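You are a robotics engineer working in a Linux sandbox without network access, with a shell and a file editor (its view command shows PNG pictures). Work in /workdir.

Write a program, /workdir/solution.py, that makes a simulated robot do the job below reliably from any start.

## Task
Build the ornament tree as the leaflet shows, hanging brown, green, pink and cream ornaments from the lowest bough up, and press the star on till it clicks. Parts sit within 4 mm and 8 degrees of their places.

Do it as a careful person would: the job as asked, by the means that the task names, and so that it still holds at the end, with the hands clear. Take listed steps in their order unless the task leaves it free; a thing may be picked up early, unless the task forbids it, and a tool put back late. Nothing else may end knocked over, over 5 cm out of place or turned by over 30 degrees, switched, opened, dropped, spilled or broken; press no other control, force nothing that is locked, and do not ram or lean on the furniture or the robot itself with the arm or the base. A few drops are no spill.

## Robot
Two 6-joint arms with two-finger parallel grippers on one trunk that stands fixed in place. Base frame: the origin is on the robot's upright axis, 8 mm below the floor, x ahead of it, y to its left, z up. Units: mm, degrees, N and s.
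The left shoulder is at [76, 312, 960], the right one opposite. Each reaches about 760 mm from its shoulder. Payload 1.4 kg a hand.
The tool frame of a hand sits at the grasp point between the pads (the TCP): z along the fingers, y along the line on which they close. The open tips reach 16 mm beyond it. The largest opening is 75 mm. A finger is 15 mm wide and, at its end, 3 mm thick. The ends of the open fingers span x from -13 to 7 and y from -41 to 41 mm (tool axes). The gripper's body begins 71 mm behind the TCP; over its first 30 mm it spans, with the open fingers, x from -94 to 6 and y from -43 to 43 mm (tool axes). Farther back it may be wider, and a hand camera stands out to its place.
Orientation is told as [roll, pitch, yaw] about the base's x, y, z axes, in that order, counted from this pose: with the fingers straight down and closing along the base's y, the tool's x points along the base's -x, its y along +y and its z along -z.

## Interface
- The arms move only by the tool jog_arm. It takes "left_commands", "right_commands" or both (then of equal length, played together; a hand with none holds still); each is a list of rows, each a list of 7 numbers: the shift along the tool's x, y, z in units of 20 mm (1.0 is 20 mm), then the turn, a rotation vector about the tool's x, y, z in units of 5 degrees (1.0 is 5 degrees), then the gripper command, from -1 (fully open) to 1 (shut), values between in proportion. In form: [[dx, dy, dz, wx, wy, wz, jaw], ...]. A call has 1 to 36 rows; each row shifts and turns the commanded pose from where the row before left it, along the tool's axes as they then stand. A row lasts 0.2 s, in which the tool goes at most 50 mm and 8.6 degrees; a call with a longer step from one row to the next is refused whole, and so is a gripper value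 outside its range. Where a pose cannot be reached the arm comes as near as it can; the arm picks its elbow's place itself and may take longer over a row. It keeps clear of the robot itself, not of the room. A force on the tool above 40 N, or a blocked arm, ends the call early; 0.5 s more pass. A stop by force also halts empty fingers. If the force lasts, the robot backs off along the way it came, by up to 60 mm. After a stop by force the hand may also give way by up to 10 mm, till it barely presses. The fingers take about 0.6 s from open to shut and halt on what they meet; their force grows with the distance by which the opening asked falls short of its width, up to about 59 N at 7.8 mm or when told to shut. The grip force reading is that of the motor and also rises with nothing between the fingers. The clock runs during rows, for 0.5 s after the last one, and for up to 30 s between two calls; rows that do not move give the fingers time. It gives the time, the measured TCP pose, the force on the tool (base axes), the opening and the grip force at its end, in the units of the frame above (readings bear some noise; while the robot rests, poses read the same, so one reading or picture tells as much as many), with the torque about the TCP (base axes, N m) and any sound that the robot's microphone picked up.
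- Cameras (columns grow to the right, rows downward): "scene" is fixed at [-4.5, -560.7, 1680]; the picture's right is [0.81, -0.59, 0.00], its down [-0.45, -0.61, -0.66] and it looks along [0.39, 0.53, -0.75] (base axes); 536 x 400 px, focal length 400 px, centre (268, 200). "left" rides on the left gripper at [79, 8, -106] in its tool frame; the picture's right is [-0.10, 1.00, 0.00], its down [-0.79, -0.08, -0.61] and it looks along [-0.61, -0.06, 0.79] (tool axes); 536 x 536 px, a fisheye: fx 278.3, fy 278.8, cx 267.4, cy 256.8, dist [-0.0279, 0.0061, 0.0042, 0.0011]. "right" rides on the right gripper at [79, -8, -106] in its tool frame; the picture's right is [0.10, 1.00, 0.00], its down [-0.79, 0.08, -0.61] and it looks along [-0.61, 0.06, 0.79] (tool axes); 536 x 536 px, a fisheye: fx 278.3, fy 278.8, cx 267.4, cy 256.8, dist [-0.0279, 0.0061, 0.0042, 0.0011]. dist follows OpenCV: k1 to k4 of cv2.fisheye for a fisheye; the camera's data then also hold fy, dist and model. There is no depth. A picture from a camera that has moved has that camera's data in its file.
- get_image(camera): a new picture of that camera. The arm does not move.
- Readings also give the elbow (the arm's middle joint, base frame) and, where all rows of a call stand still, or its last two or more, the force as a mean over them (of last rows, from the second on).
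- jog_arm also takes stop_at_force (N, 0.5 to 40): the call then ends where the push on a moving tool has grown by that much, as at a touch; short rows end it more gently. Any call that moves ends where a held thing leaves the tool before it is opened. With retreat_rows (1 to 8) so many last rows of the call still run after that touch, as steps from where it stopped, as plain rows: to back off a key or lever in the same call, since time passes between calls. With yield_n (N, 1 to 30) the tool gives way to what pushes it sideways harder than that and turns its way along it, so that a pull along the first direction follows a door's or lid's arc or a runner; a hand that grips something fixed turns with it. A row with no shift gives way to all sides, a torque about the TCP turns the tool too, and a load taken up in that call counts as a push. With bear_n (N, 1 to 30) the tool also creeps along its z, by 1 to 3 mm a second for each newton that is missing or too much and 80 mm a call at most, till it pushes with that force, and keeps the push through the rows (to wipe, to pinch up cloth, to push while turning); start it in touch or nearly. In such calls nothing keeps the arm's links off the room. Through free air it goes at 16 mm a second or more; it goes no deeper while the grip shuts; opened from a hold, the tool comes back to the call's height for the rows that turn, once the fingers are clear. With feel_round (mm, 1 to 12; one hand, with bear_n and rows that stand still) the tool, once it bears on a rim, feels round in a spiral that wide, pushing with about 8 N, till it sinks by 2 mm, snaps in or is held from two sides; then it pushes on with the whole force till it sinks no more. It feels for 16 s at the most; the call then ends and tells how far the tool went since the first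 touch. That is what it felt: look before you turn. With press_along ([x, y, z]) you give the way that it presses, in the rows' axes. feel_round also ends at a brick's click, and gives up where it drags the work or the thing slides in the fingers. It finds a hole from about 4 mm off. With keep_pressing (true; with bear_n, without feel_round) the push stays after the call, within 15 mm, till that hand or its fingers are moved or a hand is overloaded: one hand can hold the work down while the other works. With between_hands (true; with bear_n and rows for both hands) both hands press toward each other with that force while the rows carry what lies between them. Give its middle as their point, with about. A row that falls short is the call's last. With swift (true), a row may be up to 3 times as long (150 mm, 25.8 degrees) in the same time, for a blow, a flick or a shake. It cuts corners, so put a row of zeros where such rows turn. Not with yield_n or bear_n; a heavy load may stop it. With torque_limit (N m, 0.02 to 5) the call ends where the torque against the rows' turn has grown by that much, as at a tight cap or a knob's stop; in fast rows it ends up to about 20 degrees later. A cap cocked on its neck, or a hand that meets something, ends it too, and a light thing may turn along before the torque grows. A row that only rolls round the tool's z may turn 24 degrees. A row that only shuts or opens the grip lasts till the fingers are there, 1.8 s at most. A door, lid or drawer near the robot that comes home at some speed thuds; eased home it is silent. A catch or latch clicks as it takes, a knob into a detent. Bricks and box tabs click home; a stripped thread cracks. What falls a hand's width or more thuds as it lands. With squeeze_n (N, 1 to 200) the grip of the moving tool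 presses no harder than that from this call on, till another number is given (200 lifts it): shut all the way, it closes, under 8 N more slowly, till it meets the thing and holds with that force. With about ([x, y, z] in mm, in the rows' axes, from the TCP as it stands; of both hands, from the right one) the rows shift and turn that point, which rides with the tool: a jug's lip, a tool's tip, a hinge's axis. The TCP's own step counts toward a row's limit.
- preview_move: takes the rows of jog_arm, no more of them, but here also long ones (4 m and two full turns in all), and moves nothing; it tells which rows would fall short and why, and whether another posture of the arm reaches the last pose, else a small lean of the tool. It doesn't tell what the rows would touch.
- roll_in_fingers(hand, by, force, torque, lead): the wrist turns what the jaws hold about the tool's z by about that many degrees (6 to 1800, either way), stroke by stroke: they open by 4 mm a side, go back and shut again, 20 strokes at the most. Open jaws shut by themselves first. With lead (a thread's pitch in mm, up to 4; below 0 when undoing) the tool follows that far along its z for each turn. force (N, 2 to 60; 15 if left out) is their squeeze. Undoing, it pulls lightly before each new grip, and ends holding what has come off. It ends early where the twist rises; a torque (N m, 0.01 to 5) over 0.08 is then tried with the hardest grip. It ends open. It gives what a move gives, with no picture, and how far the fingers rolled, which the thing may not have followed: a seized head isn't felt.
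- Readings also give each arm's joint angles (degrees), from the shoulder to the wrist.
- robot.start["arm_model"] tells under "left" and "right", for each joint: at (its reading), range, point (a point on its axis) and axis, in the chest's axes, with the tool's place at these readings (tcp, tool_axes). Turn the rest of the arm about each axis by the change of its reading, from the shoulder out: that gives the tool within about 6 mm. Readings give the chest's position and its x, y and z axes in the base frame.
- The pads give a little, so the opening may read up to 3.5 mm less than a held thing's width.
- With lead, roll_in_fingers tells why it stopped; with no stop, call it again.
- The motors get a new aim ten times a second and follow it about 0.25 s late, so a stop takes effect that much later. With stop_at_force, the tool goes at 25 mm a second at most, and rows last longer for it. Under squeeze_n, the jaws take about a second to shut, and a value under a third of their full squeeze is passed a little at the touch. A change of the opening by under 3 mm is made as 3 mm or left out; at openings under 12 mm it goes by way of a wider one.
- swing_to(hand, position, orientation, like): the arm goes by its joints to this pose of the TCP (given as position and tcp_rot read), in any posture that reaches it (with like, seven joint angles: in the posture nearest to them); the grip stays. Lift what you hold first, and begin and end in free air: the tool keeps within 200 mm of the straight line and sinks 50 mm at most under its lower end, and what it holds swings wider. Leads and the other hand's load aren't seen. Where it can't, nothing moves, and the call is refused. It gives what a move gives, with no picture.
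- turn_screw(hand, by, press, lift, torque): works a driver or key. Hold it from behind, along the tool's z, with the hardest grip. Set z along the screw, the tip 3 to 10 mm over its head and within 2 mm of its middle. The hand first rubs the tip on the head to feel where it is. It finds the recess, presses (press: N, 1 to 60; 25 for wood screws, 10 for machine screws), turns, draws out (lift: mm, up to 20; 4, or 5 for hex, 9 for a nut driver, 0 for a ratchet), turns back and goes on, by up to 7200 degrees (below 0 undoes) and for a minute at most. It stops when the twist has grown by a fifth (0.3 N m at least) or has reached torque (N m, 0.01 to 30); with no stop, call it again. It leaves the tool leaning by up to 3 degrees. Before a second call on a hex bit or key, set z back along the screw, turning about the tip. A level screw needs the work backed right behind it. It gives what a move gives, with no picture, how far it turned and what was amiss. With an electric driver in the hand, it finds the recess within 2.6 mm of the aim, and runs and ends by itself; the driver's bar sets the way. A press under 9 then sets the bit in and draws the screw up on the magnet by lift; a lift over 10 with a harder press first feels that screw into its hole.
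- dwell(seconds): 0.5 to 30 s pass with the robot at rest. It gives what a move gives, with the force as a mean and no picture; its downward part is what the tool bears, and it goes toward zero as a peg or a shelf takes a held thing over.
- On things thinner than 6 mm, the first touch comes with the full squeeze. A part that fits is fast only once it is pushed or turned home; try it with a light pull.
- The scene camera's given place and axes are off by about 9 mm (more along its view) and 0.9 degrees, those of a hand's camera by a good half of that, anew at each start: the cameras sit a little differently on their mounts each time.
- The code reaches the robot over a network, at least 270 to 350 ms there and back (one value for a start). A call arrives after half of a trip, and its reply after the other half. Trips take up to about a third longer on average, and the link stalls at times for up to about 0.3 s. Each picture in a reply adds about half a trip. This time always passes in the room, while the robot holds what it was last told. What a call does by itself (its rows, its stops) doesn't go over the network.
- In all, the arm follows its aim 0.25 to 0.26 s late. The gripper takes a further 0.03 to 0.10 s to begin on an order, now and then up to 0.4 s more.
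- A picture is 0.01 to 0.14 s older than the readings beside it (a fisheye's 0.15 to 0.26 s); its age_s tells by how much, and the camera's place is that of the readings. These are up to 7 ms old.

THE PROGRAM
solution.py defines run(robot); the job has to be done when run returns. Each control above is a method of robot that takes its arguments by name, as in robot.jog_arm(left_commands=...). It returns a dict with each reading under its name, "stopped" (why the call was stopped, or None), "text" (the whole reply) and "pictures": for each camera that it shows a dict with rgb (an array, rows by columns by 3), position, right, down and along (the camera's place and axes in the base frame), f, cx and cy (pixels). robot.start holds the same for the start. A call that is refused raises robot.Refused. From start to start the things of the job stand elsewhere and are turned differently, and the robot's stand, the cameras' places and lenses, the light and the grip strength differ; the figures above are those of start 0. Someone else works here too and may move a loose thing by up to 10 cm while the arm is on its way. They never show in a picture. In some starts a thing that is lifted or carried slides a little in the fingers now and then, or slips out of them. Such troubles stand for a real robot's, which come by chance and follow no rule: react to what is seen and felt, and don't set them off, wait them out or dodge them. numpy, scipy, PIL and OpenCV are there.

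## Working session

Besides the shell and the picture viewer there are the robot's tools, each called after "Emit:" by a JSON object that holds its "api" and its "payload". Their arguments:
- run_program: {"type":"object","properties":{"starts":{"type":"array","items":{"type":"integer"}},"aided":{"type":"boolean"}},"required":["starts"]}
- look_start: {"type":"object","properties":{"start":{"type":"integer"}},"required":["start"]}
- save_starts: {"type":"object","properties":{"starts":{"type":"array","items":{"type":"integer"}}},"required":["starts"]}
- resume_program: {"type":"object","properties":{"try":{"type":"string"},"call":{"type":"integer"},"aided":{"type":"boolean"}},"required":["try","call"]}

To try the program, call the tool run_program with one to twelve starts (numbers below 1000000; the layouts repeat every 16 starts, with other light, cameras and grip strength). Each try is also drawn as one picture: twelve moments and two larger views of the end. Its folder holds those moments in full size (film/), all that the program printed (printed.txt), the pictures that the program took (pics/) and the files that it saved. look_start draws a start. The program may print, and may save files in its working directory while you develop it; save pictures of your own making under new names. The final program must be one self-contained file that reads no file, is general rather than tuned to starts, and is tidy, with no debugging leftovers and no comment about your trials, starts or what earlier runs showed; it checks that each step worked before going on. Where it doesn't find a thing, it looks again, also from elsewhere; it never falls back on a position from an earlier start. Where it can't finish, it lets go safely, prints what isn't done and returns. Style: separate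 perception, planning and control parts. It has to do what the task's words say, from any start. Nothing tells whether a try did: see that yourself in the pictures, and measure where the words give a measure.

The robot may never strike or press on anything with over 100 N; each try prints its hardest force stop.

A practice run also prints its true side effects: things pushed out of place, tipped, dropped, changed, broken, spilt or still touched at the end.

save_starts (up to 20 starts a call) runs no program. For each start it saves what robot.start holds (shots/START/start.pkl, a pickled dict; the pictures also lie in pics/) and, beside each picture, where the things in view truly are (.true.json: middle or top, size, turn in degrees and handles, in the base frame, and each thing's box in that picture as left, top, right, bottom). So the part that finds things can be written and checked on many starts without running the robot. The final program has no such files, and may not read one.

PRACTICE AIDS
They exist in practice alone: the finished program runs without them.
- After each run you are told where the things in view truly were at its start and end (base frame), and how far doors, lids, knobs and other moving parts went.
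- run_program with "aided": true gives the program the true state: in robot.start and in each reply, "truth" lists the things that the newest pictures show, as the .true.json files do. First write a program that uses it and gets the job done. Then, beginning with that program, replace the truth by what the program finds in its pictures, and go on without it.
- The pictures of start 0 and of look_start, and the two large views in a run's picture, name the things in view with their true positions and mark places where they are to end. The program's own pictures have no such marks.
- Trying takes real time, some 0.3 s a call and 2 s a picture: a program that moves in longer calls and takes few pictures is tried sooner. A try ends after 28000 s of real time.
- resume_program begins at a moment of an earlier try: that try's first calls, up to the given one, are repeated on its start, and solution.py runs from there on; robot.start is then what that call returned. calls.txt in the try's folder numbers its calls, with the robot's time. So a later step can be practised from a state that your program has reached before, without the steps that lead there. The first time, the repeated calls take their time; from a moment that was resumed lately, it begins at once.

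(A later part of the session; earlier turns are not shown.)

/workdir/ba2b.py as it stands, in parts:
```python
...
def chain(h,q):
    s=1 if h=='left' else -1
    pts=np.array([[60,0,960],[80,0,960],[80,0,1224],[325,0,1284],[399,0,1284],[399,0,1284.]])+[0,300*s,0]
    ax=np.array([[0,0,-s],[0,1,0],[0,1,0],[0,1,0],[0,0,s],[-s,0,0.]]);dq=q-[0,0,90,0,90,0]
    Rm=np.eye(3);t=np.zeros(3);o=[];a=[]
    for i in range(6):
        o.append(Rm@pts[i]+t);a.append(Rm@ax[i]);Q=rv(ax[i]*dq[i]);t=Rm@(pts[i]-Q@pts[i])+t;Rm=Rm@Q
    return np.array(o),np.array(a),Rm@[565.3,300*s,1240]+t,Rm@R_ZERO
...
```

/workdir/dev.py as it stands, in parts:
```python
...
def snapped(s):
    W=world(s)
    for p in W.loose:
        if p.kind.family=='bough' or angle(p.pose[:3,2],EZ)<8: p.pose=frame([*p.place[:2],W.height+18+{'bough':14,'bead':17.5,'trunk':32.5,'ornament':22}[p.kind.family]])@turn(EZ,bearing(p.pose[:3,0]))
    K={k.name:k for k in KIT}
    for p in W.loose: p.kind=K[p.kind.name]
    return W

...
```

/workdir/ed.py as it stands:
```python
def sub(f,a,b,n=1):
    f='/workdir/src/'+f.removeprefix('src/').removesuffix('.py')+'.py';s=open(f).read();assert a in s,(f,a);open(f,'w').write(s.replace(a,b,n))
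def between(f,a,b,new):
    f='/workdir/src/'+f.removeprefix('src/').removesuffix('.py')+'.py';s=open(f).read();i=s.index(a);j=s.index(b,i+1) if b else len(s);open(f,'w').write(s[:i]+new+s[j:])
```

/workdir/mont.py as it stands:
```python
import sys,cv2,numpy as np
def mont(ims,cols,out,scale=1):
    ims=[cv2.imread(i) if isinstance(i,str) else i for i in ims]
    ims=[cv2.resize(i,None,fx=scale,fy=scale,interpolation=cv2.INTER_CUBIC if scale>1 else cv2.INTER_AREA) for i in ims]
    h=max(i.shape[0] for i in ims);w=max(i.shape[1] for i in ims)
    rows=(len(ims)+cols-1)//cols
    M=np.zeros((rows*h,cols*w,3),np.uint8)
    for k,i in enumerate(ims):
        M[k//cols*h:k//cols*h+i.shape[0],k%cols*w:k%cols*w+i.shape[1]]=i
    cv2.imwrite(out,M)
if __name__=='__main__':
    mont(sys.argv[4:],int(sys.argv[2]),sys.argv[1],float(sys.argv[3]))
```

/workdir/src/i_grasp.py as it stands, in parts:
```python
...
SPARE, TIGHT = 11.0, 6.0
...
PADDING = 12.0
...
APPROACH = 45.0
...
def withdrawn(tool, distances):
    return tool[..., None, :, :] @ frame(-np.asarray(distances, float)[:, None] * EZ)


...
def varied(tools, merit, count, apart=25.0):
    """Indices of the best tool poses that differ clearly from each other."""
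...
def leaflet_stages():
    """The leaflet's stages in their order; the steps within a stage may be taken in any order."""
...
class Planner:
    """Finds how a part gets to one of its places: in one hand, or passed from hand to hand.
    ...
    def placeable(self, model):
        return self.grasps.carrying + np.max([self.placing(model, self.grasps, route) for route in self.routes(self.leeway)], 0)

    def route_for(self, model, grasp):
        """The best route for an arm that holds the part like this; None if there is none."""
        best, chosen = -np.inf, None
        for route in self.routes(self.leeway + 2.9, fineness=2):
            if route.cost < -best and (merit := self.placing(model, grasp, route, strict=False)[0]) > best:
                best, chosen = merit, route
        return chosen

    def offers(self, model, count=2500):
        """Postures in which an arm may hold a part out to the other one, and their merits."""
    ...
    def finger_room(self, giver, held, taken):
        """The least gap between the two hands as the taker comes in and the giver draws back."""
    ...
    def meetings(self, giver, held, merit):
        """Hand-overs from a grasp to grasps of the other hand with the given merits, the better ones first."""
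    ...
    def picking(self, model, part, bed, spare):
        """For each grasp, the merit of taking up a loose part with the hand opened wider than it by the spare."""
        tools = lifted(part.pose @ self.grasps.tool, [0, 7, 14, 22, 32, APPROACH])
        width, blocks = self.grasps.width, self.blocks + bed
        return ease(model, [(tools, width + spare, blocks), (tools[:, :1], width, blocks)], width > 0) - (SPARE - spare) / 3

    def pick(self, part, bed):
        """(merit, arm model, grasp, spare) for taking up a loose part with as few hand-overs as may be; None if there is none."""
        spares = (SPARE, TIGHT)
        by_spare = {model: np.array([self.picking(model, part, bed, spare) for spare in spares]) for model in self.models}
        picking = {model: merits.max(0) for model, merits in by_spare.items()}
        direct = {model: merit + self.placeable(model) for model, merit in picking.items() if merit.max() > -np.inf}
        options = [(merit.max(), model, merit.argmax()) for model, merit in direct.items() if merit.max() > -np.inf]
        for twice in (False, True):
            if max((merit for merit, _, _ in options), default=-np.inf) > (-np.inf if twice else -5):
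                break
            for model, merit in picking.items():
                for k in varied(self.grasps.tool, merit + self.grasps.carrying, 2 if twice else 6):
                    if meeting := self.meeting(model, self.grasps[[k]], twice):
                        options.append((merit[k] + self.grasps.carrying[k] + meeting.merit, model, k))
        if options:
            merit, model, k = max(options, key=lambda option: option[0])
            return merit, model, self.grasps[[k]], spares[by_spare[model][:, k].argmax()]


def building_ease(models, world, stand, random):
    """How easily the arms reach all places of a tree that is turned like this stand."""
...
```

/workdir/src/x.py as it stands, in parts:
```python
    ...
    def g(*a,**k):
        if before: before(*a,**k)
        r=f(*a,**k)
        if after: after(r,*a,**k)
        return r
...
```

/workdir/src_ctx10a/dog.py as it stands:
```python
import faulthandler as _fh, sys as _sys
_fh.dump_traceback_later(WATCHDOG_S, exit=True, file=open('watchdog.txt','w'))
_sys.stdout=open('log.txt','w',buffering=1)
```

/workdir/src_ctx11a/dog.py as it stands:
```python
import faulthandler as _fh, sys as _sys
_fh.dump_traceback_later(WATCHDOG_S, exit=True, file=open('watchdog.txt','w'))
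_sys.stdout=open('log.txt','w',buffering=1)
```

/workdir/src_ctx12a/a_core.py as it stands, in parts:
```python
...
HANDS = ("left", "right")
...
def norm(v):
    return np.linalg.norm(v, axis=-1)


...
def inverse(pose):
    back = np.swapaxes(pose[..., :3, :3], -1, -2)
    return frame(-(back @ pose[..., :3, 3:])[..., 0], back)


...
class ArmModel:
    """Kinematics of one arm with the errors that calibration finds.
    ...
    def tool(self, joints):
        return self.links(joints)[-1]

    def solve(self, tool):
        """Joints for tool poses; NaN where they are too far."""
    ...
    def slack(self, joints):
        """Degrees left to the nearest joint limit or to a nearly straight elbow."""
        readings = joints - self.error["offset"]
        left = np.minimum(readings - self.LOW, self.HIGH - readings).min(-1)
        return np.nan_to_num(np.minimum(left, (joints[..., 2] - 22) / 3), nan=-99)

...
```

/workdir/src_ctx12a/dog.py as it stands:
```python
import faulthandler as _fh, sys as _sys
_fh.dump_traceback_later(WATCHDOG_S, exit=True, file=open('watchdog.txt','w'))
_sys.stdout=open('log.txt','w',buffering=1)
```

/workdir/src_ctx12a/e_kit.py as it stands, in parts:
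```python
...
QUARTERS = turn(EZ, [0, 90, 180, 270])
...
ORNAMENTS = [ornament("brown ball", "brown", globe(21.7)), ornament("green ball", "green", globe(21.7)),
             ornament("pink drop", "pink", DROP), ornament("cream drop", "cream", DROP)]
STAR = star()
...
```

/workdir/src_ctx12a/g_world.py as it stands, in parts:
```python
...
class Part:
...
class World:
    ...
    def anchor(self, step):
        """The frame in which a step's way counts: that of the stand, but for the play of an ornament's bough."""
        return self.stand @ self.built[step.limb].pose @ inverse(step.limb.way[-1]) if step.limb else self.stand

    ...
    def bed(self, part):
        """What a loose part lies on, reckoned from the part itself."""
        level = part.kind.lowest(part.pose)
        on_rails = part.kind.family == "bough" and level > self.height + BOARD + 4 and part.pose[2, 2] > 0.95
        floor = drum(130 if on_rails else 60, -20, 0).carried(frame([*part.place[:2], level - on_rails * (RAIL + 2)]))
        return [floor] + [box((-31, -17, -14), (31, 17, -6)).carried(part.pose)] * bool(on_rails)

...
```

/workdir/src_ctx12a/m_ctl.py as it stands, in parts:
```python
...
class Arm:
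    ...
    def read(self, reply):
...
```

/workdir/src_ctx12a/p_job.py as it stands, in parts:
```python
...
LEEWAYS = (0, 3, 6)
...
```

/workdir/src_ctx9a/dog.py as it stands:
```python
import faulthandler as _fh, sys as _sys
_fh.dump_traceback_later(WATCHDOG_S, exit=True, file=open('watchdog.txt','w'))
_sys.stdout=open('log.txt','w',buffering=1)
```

```bash
cd /workdir; cat > t51.py <<'EOF'
exec(open('dev.py').read())
rng=np.random.default_rng(0);PADDING=float(sys.argv[1])
for s in map(int,sys.argv[2:]):
    W=snapped(s);Ms=[ArmModel(h) for h in HANDS]
    for q in QUARTERS[:2]:
        st=W.stand@q;row=[];t=time.process_time();blocks=W.blocks()
        for step in itertools.chain(*leaflet_stages()):
            if step.kind.family in('bough','ornament','star'):
                for lw in (0,3):
                    pl=Planner(Ms,{step:st},blocks,W.table,rng,lw);m=[pl.placeable(M).max() for M in Ms]
                    if max(m)>-np.inf: break
                row.append(('|' if not step.limb else '')+'%.1f'%max(m))
            blocks=blocks+Part(step.kind,st@step.way[-1]).blocks
        print(s,' '.join(row).replace('-inf','XXX').replace('-',''),round(time.process_time()-t),flush=True)
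EOF
(timeout 2400 python3 t51.py 0 $(seq 0 15) > /tmp/c0.txt 2>&1 &) ; timeout 2400 python3 t51.py 12 $(seq 0 15) > /tmp/c1.txt 2>&1; sleep 20; paste /tmp/c0.txt /tmp/c1.txt
```

```text
0 |4.1 0.6 0.7 |2.7 0.6 0.7 |2.6 0.6 0.6 |2.5 0.7 0.6 |1.3 19	0 |4.3 0.6 0.7 |3.1 0.6 0.7 |2.6 0.6 0.6 |2.5 0.7 0.6 |1.3 18
0 |3.3 0.6 0.7 |3.0 0.7 0.6 |2.6 0.7 0.6 |2.5 0.6 0.6 |1.2 12	0 |3.3 0.6 0.7 |3.2 0.7 0.6 |2.6 0.7 0.6 |2.5 0.6 0.6 |1.2 13
1 |3.0 3.2 0.6 |2.6 0.7 0.6 |2.6 0.6 1.2 |2.5 0.6 0.6 |1.1 13	1 |3.0 3.2 0.6 |2.6 0.7 0.6 |2.6 0.6 1.2 |2.5 0.6 0.6 |1.1 13
1 |2.7 0.9 2.5 |2.7 0.6 1.2 |2.6 0.6 0.6 |2.6 1.0 0.6 |1.2 12	1 |2.7 0.9 2.6 |2.7 0.6 1.2 |2.6 0.6 0.6 |2.6 1.0 0.6 |1.2 12
2 |2.9 1.1 0.6 |2.6 0.7 0.7 |2.6 0.6 1.0 |2.7 0.6 0.6 |1.2 10	2 |2.9 1.1 0.6 |2.6 0.7 0.7 |2.6 0.6 1.0 |2.7 0.6 0.6 |1.2 11
2 |2.8 0.7 0.7 |2.7 0.6 1.0 |2.6 0.6 0.6 |2.6 0.9 0.6 |1.4 10	2 |2.8 0.7 0.7 |2.8 0.6 1.0 |2.6 0.6 0.6 |2.6 0.9 0.6 |1.4 11
3 |3.0 1.1 0.6 |3.0 0.6 0.6 |2.6 0.6 0.7 |2.6 0.6 0.6 |1.1 12	3 |3.0 1.1 0.6 |3.0 0.6 0.6 |2.6 0.6 0.7 |2.6 0.6 0.6 |1.1 14
3 |2.9 0.7 0.6 |2.7 0.6 0.9 |2.8 0.6 0.6 |2.6 0.8 0.6 |1.1 12	3 |3.1 0.7 0.6 |4.8 0.6 0.9 |2.8 0.6 0.6 |2.6 0.8 0.6 |1.1 13
4 |2.7 0.7 0.7 |2.9 0.6 0.6 |2.7 0.6 0.7 |2.8 0.6 0.6 |1.2 12	4 |2.7 0.7 0.7 |2.9 0.6 0.6 |2.7 0.6 0.7 |2.8 0.6 0.6 |1.2 12
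4 |3.1 0.6 0.6 |2.6 0.7 0.7 |2.8 0.6 0.6 |2.6 0.7 0.6 |1.4 10	4 |3.1 0.6 0.6 |2.6 0.7 0.7 |2.8 0.6 0.6 |2.6 0.7 0.6 |1.4 8
5 |3.6 0.8 0.6 |3.4 0.6 0.7 |2.7 0.6 0.7 |2.5 0.6 0.6 |1.2 10	5 |4.9 0.8 0.6 |3.5 0.6 0.7 |2.7 0.6 0.7 |2.5 0.6 0.6 |1.2 13
5 |5.2 0.6 0.7 |3.0 0.6 0.8 |2.6 0.6 0.6 |2.6 0.8 0.6 |1.2 11	5 |5.3 0.6 0.7 |3.3 0.6 0.8 |2.6 0.6 0.6 |2.6 0.8 0.6 |1.2 11
6 |7.2 0.6 0.7 |2.7 0.7 0.7 |2.9 0.6 0.6 |2.6 0.6 0.6 |1.2 11	6 |7.2 0.6 0.7 |3.1 0.7 0.7 |2.9 0.6 0.6 |2.6 0.6 0.6 |1.2 15
6 |4.9 0.9 0.7 |3.5 0.6 0.6 |2.7 0.6 0.6 |2.7 0.6 0.6 |1.1 11	6 |4.9 0.9 0.7 |4.2 0.6 0.6 |2.7 0.6 0.6 |2.7 0.6 0.6 |1.1 14
7 |3.2 3.8 0.6 |2.6 0.6 0.6 |2.7 0.6 3.1 |2.6 0.6 0.6 |1.1 16	7 |3.2 3.8 0.6 |2.6 0.6 0.6 |2.7 0.6 3.1 |2.6 0.6 0.6 |1.1 15
7 |2.7 0.8 0.8 |2.7 0.6 2.0 |2.5 0.6 0.6 |2.5 1.5 0.6 |1.2 9	7 |2.7 0.8 0.8 |2.8 0.6 2.0 |2.5 0.6 0.6 |2.5 1.5 0.6 |1.2 10
8 |2.9 0.7 0.9 |3.0 0.6 0.6 |2.6 0.6 0.6 |2.6 0.6 0.6 |1.2 10	8 |3.2 0.7 0.9 |3.4 0.6 0.6 |2.6 0.6 0.6 |2.6 0.6 0.6 |1.2 12
8 |3.9 0.6 0.6 |2.6 0.7 0.7 |2.6 0.6 0.6 |2.6 0.7 0.6 |1.2 13	8 |4.2 0.6 0.6 |2.7 0.7 0.7 |2.6 0.6 0.6 |2.6 0.7 0.6 |1.2 13
9 |3.2 0.9 0.6 |3.0 0.6 0.9 |2.9 0.6 0.6 |2.6 0.6 0.6 |1.1 12	9 |3.2 0.9 0.6 |3.4 0.6 0.9 |2.9 0.6 0.6 |2.6 0.6 0.6 |1.1 13
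9 |3.1 0.6 0.9 |3.2 0.6 0.8 |2.8 0.7 0.6 |2.7 0.6 0.6 |1.1 12	9 |3.1 0.6 0.9 |3.2 0.6 0.8 |2.8 0.7 0.6 |2.7 0.6 0.6 |1.1 13
10 |2.8 0.6 0.8 |2.7 0.6 0.8 |2.7 0.6 0.6 |2.7 0.7 0.6 |1.2 12	10 |2.8 0.6 0.8 |3.4 0.6 0.8 |2.7 0.6 0.6 |2.7 0.7 0.6 |1.2 13
10 |3.8 0.6 0.8 |3.0 0.8 0.6 |2.7 0.7 0.6 |2.6 0.6 0.6 |1.2 14	10 |4.9 0.6 0.8 |3.0 0.8 0.6 |2.7 0.7 0.6 |2.6 0.6 0.6 |1.2 12
11 |5.1 0.7 0.6 |2.8 0.6 0.9 |3.0 0.6 0.6 |2.6 0.7 0.6 |1.1 11	11 |5.4 0.7 0.6 |3.0 0.6 0.9 |3.0 0.6 0.6 |2.6 0.7 0.6 |1.1 11
11 |4.5 0.7 1.0 |3.7 0.6 0.6 |2.7 0.9 0.6 |3.1 0.6 0.6 |1.2 9	11 |4.7 0.7 1.0 |5.4 0.6 0.6 |2.7 0.9 0.6 |3.1 0.6 0.6 |1.2 9
12 |2.7 0.9 0.8 |2.7 0.6 1.8 |2.6 0.6 0.6 |2.5 1.5 0.6 |1.2 9	12 |2.7 0.9 0.8 |2.9 0.6 1.8 |2.6 0.6 0.6 |2.5 1.5 0.6 |1.2 8
12 |3.0 0.6 XXX |2.6 0.6 0.7 |2.7 3.2 0.6 |2.6 0.6 0.6 |1.1 13	12 |3.0 0.6 XXX |2.6 0.6 0.7 |2.7 3.2 0.6 |2.6 0.6 0.6 |1.1 13
13 |5.1 0.7 0.6 |2.9 0.6 0.8 |2.9 0.6 0.6 |2.5 0.6 0.6 |1.1 11	13 |5.1 0.7 0.6 |2.9 0.6 0.8 |2.9 0.6 0.6 |2.5 0.6 0.6 |1.1 11
13 |5.1 0.6 0.8 |3.1 0.6 0.7 |2.7 0.7 0.6 |2.8 0.6 0.6 |1.2 11	13 |5.1 0.6 0.8 |3.1 0.6 0.7 |2.7 0.7 0.6 |2.8 0.6 0.6 |1.2 11
14 |5.5 0.6 0.7 |3.0 0.6 0.7 |2.7 0.6 0.6 |2.5 0.6 0.6 |1.2 11	14 |5.5 0.6 0.7 |3.1 0.6 0.7 |2.7 0.6 0.6 |2.5 0.6 0.6 |1.2 12
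14 |4.9 0.7 0.7 |3.3 0.7 0.6 |2.8 0.6 0.6 |2.6 0.6 0.6 |1.1 11	14 |4.9 0.7 0.7 |3.6 0.7 0.6 |2.8 0.6 0.6 |2.6 0.6 0.6 |1.1 13
15 |4.9 1.0 0.6 |2.8 0.6 0.7 |2.7 0.6 0.9 |2.5 0.6 0.6 |1.1 9	15 |3.6 1.0 0.6 |2.8 0.6 0.7 |2.7 0.6 0.9 |2.5 0.6 0.6 |1.1 11
15 |2.8 0.6 0.8 |2.7 0.6 0.8 |2.6 0.6 0.6 |2.5 1.1 0.6 |1.2 9	15 |2.9 0.6 0.8 |2.7 0.6 0.8 |2.6 0.6 0.6 |2.5 1.1 0.6 |1.2 9
```

```bash
cd /workdir; cat > t52.py <<'EOF'
exec(open('dev.py').read())
rng=np.random.default_rng(0)
for s in map(int,sys.argv[1:]):
    W=snapped(s);Ms=[ArmModel(h) for h in HANDS];W.built={};t=time.process_time()
    W.stand=max(W.stand@QUARTERS[:2],key=lambda st:building_ease(Ms,W,st,rng));row=[]
    for stage in leaflet_stages():
        for _ in stage:
            steps=[x for x in stage if x not in W.built];c=[p for p in W.loose if p.kind is steps[0].kind]
            if not c: W.built[steps[0]]=Part(steps[0].kind,steps[0].way[-1]);row.append('?');continue
            part=min(c,key=lambda p:norm(p.place-W.stand[:3,3]))
            for lw in LEEWAYS:
                pl=Planner(Ms,{x:W.anchor(x) for x in steps},W.blocks(part),W.table,rng,lw);r=pl.pick(part,W.bed(part))
                if r: break
            ro=r and pl.route_for(r[1],r[2]);st=ro.step if ro else steps[0]
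            row.append(part.kind.name[:2]+('XXX' if not r else '%.1f'%-r[0]+'*'*(lw//3)+('' if ro else 'p')+('T' if r[3]==TIGHT else '')))
            W.loose.remove(part);W.built[st]=Part(st.kind,st.way[-1])
    print(s,*row,round(time.process_time()-t),flush=True)
EOF
(timeout 2400 python3 t52.py $(seq 0 7) > /tmp/c0.txt 2>&1 &) ; timeout 560 python3 t52.py $(seq 8 15) > /tmp/c1.txt 2>&1; sleep 10; cat /tmp/c0.txt /tmp/c1.txt
```

```text
0 tr1.4 lo8.8*p br3.0p br1.4 be1.6 lo6.1p gr2.9 gr4.1p be1.6 sh5.9p pi1.5 pi1.6 be1.8 sh6.4p cr1.5 cr5.1p st4.0p 113
1 tr4.2p lo12.8p br1.2 br7.9*p be1.7 lo6.8p gr1.4 gr4.6p be1.4 sh6.3p pi1.6 pi6.1p be1.4 sh6.2p cr1.6 cr5.7p st8.9p 72
2 tr1.5 lo6.1p br1.6 br1.6 be3.5p lo6.4p gr1.3 gr4.6p be1.5 sh5.8p pi1.5 pi1.6 be1.3 sh6.4p cr1.6 cr5.6p st4.4p 60
3 tr3.8p lo12.7p br1.2 br7.0p be1.5 lo9.5p gr1.3 gr1.6 be1.3 sh6.4p pi1.4 pi6.2p be1.3 sh6.3p cr1.4 cr5.6p st4.5p 63
4 tr1.4 lo6.5p br4.0p br1.6 be1.4 lo6.0p gr1.4 gr2.9p be1.4 sh6.0p pi1.5 pi2.0 be1.5 sh6.0p cr1.3 cr2.3 st6.3p 60
5 tr3.7p lo9.2*p br1.2 br1.6 be1.6 lo6.5p gr1.3 gr1.7 be1.4 sh6.0p pi1.3 pi1.3 be1.5 sh6.0p cr1.3 cr4.9p st3.6p 70
6 tr2.7p lo10.0*p br3.0p br1.4 be1.7 lo7.1*p gr1.4 gr3.7p be1.4 sh5.9p pi1.4 pi1.4 be1.4 sh6.0p cr1.4 cr4.6p stXXX 84
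8 tr4.6p lo6.5p br3.8 br7.3p be1.7 lo8.1p gr2.0 gr1.7 be1.4 sh6.0p pi1.8 pi2.2 be1.4 sh5.8p cr1.7 cr1.8 st4.2p 108
9 tr1.5 lo11.0p br1.2 br1.7 be1.5 lo9.6p gr1.3 ? be1.4 sh6.1p pi1.4 pi2.3 be1.4 sh6.8p cr1.4 cr8.8**p st6.4p 141
10 tr1.2 lo7.2p br1.5 br1.7 be2.7 lo6.7p gr2.9 gr2.6 be1.4 sh6.0p pi1.4 pi1.7 be1.8 sh6.4p cr2.2 cr5.5p st5.9p 65
11 tr1.3 lo12.3p br1.5 br2.6 be1.4 lo9.3p gr1.2 gr3.9p be1.3 sh6.7p pi1.5 pi2.7 be1.4 sh6.7p cr1.5 cr5.1p st5.2p 58
12 tr4.7T lo11.3p br1.9 br3.3 be3.9p lo9.4p gr1.6 gr6.4p be4.3p sh6.2p pi1.7 pi2.0 be1.7 sh6.0p cr2.1 cr5.9p st4.2p 62
13 tr1.5 lo9.9p br1.2 br4.6p be1.5 lo6.3p gr1.4 gr3.7p be1.5 sh6.2p pi1.4 pi1.7 be1.5 sh5.9p cr1.5 cr1.7 st4.7p 65
```

```bash
cd /workdir; cat /tmp/c0.txt | tail -1; cat > /tmp/t.py <<'EOF'
exec(open('dev.py').read())
rng=np.random.default_rng(0)
for s,k in ((6,STAR),(1,STAR),(9,ORNAMENTS[3])):
    W=snapped(s);Ms=[ArmModel(h) for h in HANDS];W.built={}
    S=list(itertools.chain(*leaflet_stages()))
    for x in S[:-3]: W.built[x]=Part(x.kind,x.way[-1])
    W.loose=[p for p in W.loose if p.kind is k or p.kind is STAR]
    for part in [p for p in W.loose if p.kind is k]:
      print(s,part.pose,W.height,W.stand[:3,3])
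      for PADDING in (0,6,12):
        pl=Planner(Ms,{x:W.anchor(x) for x in S if x.kind is k},W.blocks(part),W.table,rng,0)
        print(PADDING,[(round(m.max(),1),(m>-99).sum()) for M in Ms for sp in (SPARE,TIGHT) for m in [pl.picking(M,part,W.bed(part),sp)]])
EOF
timeout 500 python3 /tmp/t.py
```

```text
6 tr2.7p lo10.0*p br3.0p br1.4 be1.7 lo7.1*p gr1.4 gr3.7p be1.4 sh5.9p pi1.4 pi1.4 be1.4 sh6.0p cr1.4 cr4.6p stXXX 84
6 [[  0.79  -0.61   0.09 157.01]
 [  0.29   0.25  -0.92 526.7 ]
 [  0.54   0.75   0.38 748.92]
 [  0.     0.     0.     1.  ]] 732.0730383482567 [332.3  202.64 973.07]
0 [(np.float64(-inf), np.int64(0)), (np.float64(-inf), np.int64(0)), (np.float64(-inf), np.int64(0)), (np.float64(-inf), np.int64(0))]
6 [(np.float64(-inf), np.int64(0)), (np.float64(-inf), np.int64(0)), (np.float64(-inf), np.int64(0)), (np.float64(-inf), np.int64(0))]
12 [(np.float64(-inf), np.int64(0)), (np.float64(-inf), np.int64(0)), (np.float64(-inf), np.int64(0)), (np.float64(-inf), np.int64(0))]
1 [[ -0.41  -0.42   0.81 438.57]
 [  0.81   0.24   0.54 481.39]
 [ -0.42   0.88   0.24 741.13]
 [  0.     0.     0.     1.  ]] 729.5414086388405 [563.48 -32.19 970.54]
0 [(np.float64(-0.7), np.int64(203)), (np.float64(-2.3), np.int64(205)), (np.float64(-inf), np.int64(0)), (np.float64(-inf), np.int64(0))]
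6 [(np.float64(-0.7), np.int64(203)), (np.float64(-2.3), np.int64(205)), (np.float64(-inf), np.int64(0)), (np.float64(-inf), np.int64(0))]
12 [(np.float64(-0.7), np.int64(203)), (np.float64(-2.3), np.int64(205)), (np.float64(-inf), np.int64(0)), (np.float64(-inf), np.int64(0))]
9 [[   0.01   -1.      0.    506.4 ]
 [   1.      0.01    0.   -295.88]
 [   0.      0.      1.    784.02]
 [   0.      0.      0.      1.  ]] 744.0246605125125 [458.45  34.53 985.02]
0 [(np.float64(-inf), np.int64(0)), (np.float64(-inf), np.int64(0)), (np.float64(-0.6), np.int64(958)), (np.float64(-2.3), np.int64(949))]
6 [(np.float64(-inf), np.int64(0)), (np.float64(-inf), np.int64(0)), (np.float64(-0.6), np.int64(958)), (np.float64(-2.3), np.int64(949))]
12 [(np.float64(-inf), np.int64(0)), (np.float64(-inf), np.int64(0)), (np.float64(-0.6), np.int64(958)), (np.float64(-2.3), np.int64(949))]
9 [[   0.09   -1.      0.    509.13]
 [   1.      0.09    0.   -215.91]
 [   0.      0.      1.    784.02]
 [   0.      0.      0.      1.  ]] 744.0246605125125 [458.45  34.53 985.02]
0 [(np.float64(-1.0), np.int64(22)), (np.float64(-2.7), np.int64(22)), (np.float64(-0.6), np.int64(900)), (np.float64(-2.3), np.int64(891))]
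6 [(np.float64(-1.0), np.int64(17)), (np.float64(-2.7), np.int64(17)), (np.float64(-0.6), np.int64(890)), (np.float64(-2.3), np.int64(882))]
12 [(np.float64(-1.0), np.int64(10)), (np.float64(-2.7), np.int64(10)), (np.float64(-0.6), np.int64(880)), (np.float64(-2.3), np.int64(872))]
```

```bash
cd /workdir; cat > /tmp/t.py <<'EOF'
exec(open('dev.py').read())
for s,k in ((9,ORNAMENTS[3]),):
  for q in QUARTERS[:2]:
    W=snapped(s);Ms=[ArmModel(h) for h in HANDS];W.stand=W.stand@q
    S=list(itertools.chain(*leaflet_stages()))
    W.loose=[p for p in W.loose if p.kind is k or p.kind is STAR]
    part=[p for p in W.loose if p.kind is k][0];W.loose=[p for p in W.loose if p is part or p.kind is STAR]
    for x in S[-3:-1]:
      W.built={y:Part(y.kind,y.way[-1]) for y in S[:-1] if y is not x}
      for PADDING in (0,12):
        out=[]
        for seed in range(3):
          pl=Planner(Ms,{x:W.anchor(x)},W.blocks(part),W.table,np.random.default_rng(seed),0);r=pl.pick(part,W.bed(part));out.append(r and round(r[0],1))
        print((W.stand@x.way[-1])[:3,3],PADDING,out,[(round(pl.placeable(M).max(),1),(pl.placeable(M)>-99).sum(),len(pl.offers(M)[0])) for M in Ms])
EOF
timeout 500 python3 /tmp/t.py | sed 's/np.float64//g;s/np.int64//g'; tail -2 /tmp/c0.txt
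```

```text
[496.88  -3.94 924.51] 0 [(-1.9), (-1.9), (-1.9)] [((-inf), (0), 628), ((-0.6), (330), 721)]
[496.88  -3.94 924.51] 12 [(-1.9), (-1.9), (-1.9)] [((-inf), (0), 628), ((-0.6), (330), 721)]
[419.9   72.94 924.54] 0 [(-1.5), (-1.5), (-1.5)] [((-0.6), (1381), 631), ((-0.6), (440), 721)]
[419.9   72.94 924.54] 12 [(-1.5), (-1.5), (-1.5)] [((-0.6), (1381), 631), ((-0.6), (440), 721)]
[496.83  72.99 924.47] 0 [None, None, None] [((-0.6), (355), 596), ((-inf), (0), 696)]
[496.83  72.99 924.47] 12 [None, None, None] [((-0.6), (355), 596), ((-inf), (0), 696)]
[419.95  -4.   924.58] 0 [(-1.4), (-1.4), (-1.4)] [((-0.6), (649), 632), ((-0.6), (1414), 700)]
[419.95  -4.   924.58] 12 [(-1.4), (-1.4), (-1.4)] [((-0.6), (649), 632), ((-0.6), (1414), 700)]
6 tr2.7p lo10.0*p br3.0p br1.4 be1.7 lo7.1*p gr1.4 gr3.7p be1.4 sh5.9p pi1.4 pi1.4 be1.4 sh6.0p cr1.4 cr4.6p stXXX 84
7 tr1.5 lo6.5p br3.2p br1.3 be3.1 lo6.5p gr1.3 gr7.3p be3.0 sh6.1p pi1.6 pi1.5 be1.5 sh5.9p cr5.1p cr1.8 st4.6p 72
```

```bash
cd /workdir; cat > /tmp/e.py <<'EOF'
from ed import *
sub('i_grasp','''        for twice in (False, True):
            if max((merit for merit, _, _ in options), default=-np.inf) > (-np.inf if twice else -5):
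                break
            for model, merit in picking.items():
                for k in varied(self.grasps.tool, merit + self.grasps.carrying, 2 if twice else 6):
''','''        for good_enough, count, apart, twice in ((-5, 6, 25, False), (-6.5, 10, 70, False), (-np.inf, 2, 25, True)):
            if any(merit > good_enough for merit, _, _ in options):
                break
            for model, merit in picking.items():
                for k in varied(self.grasps.tool, merit + self.grasps.carrying, count, apart):
''')
EOF
PYTHONPATH=. python3 /tmp/e.py; (timeout 2400 python3 t52.py $(seq 0 7) > /tmp/c0.txt 2>&1 &) ; timeout 1500 python3 t52.py $(seq 8 15) > /tmp/c1.txt 2>&1; sleep 60; cat /tmp/c0.txt /tmp/c1.txt
```

```text
Still running in the background as job /tmp/bash_jobs.1000/644c81c2331b (pid 13070).
```

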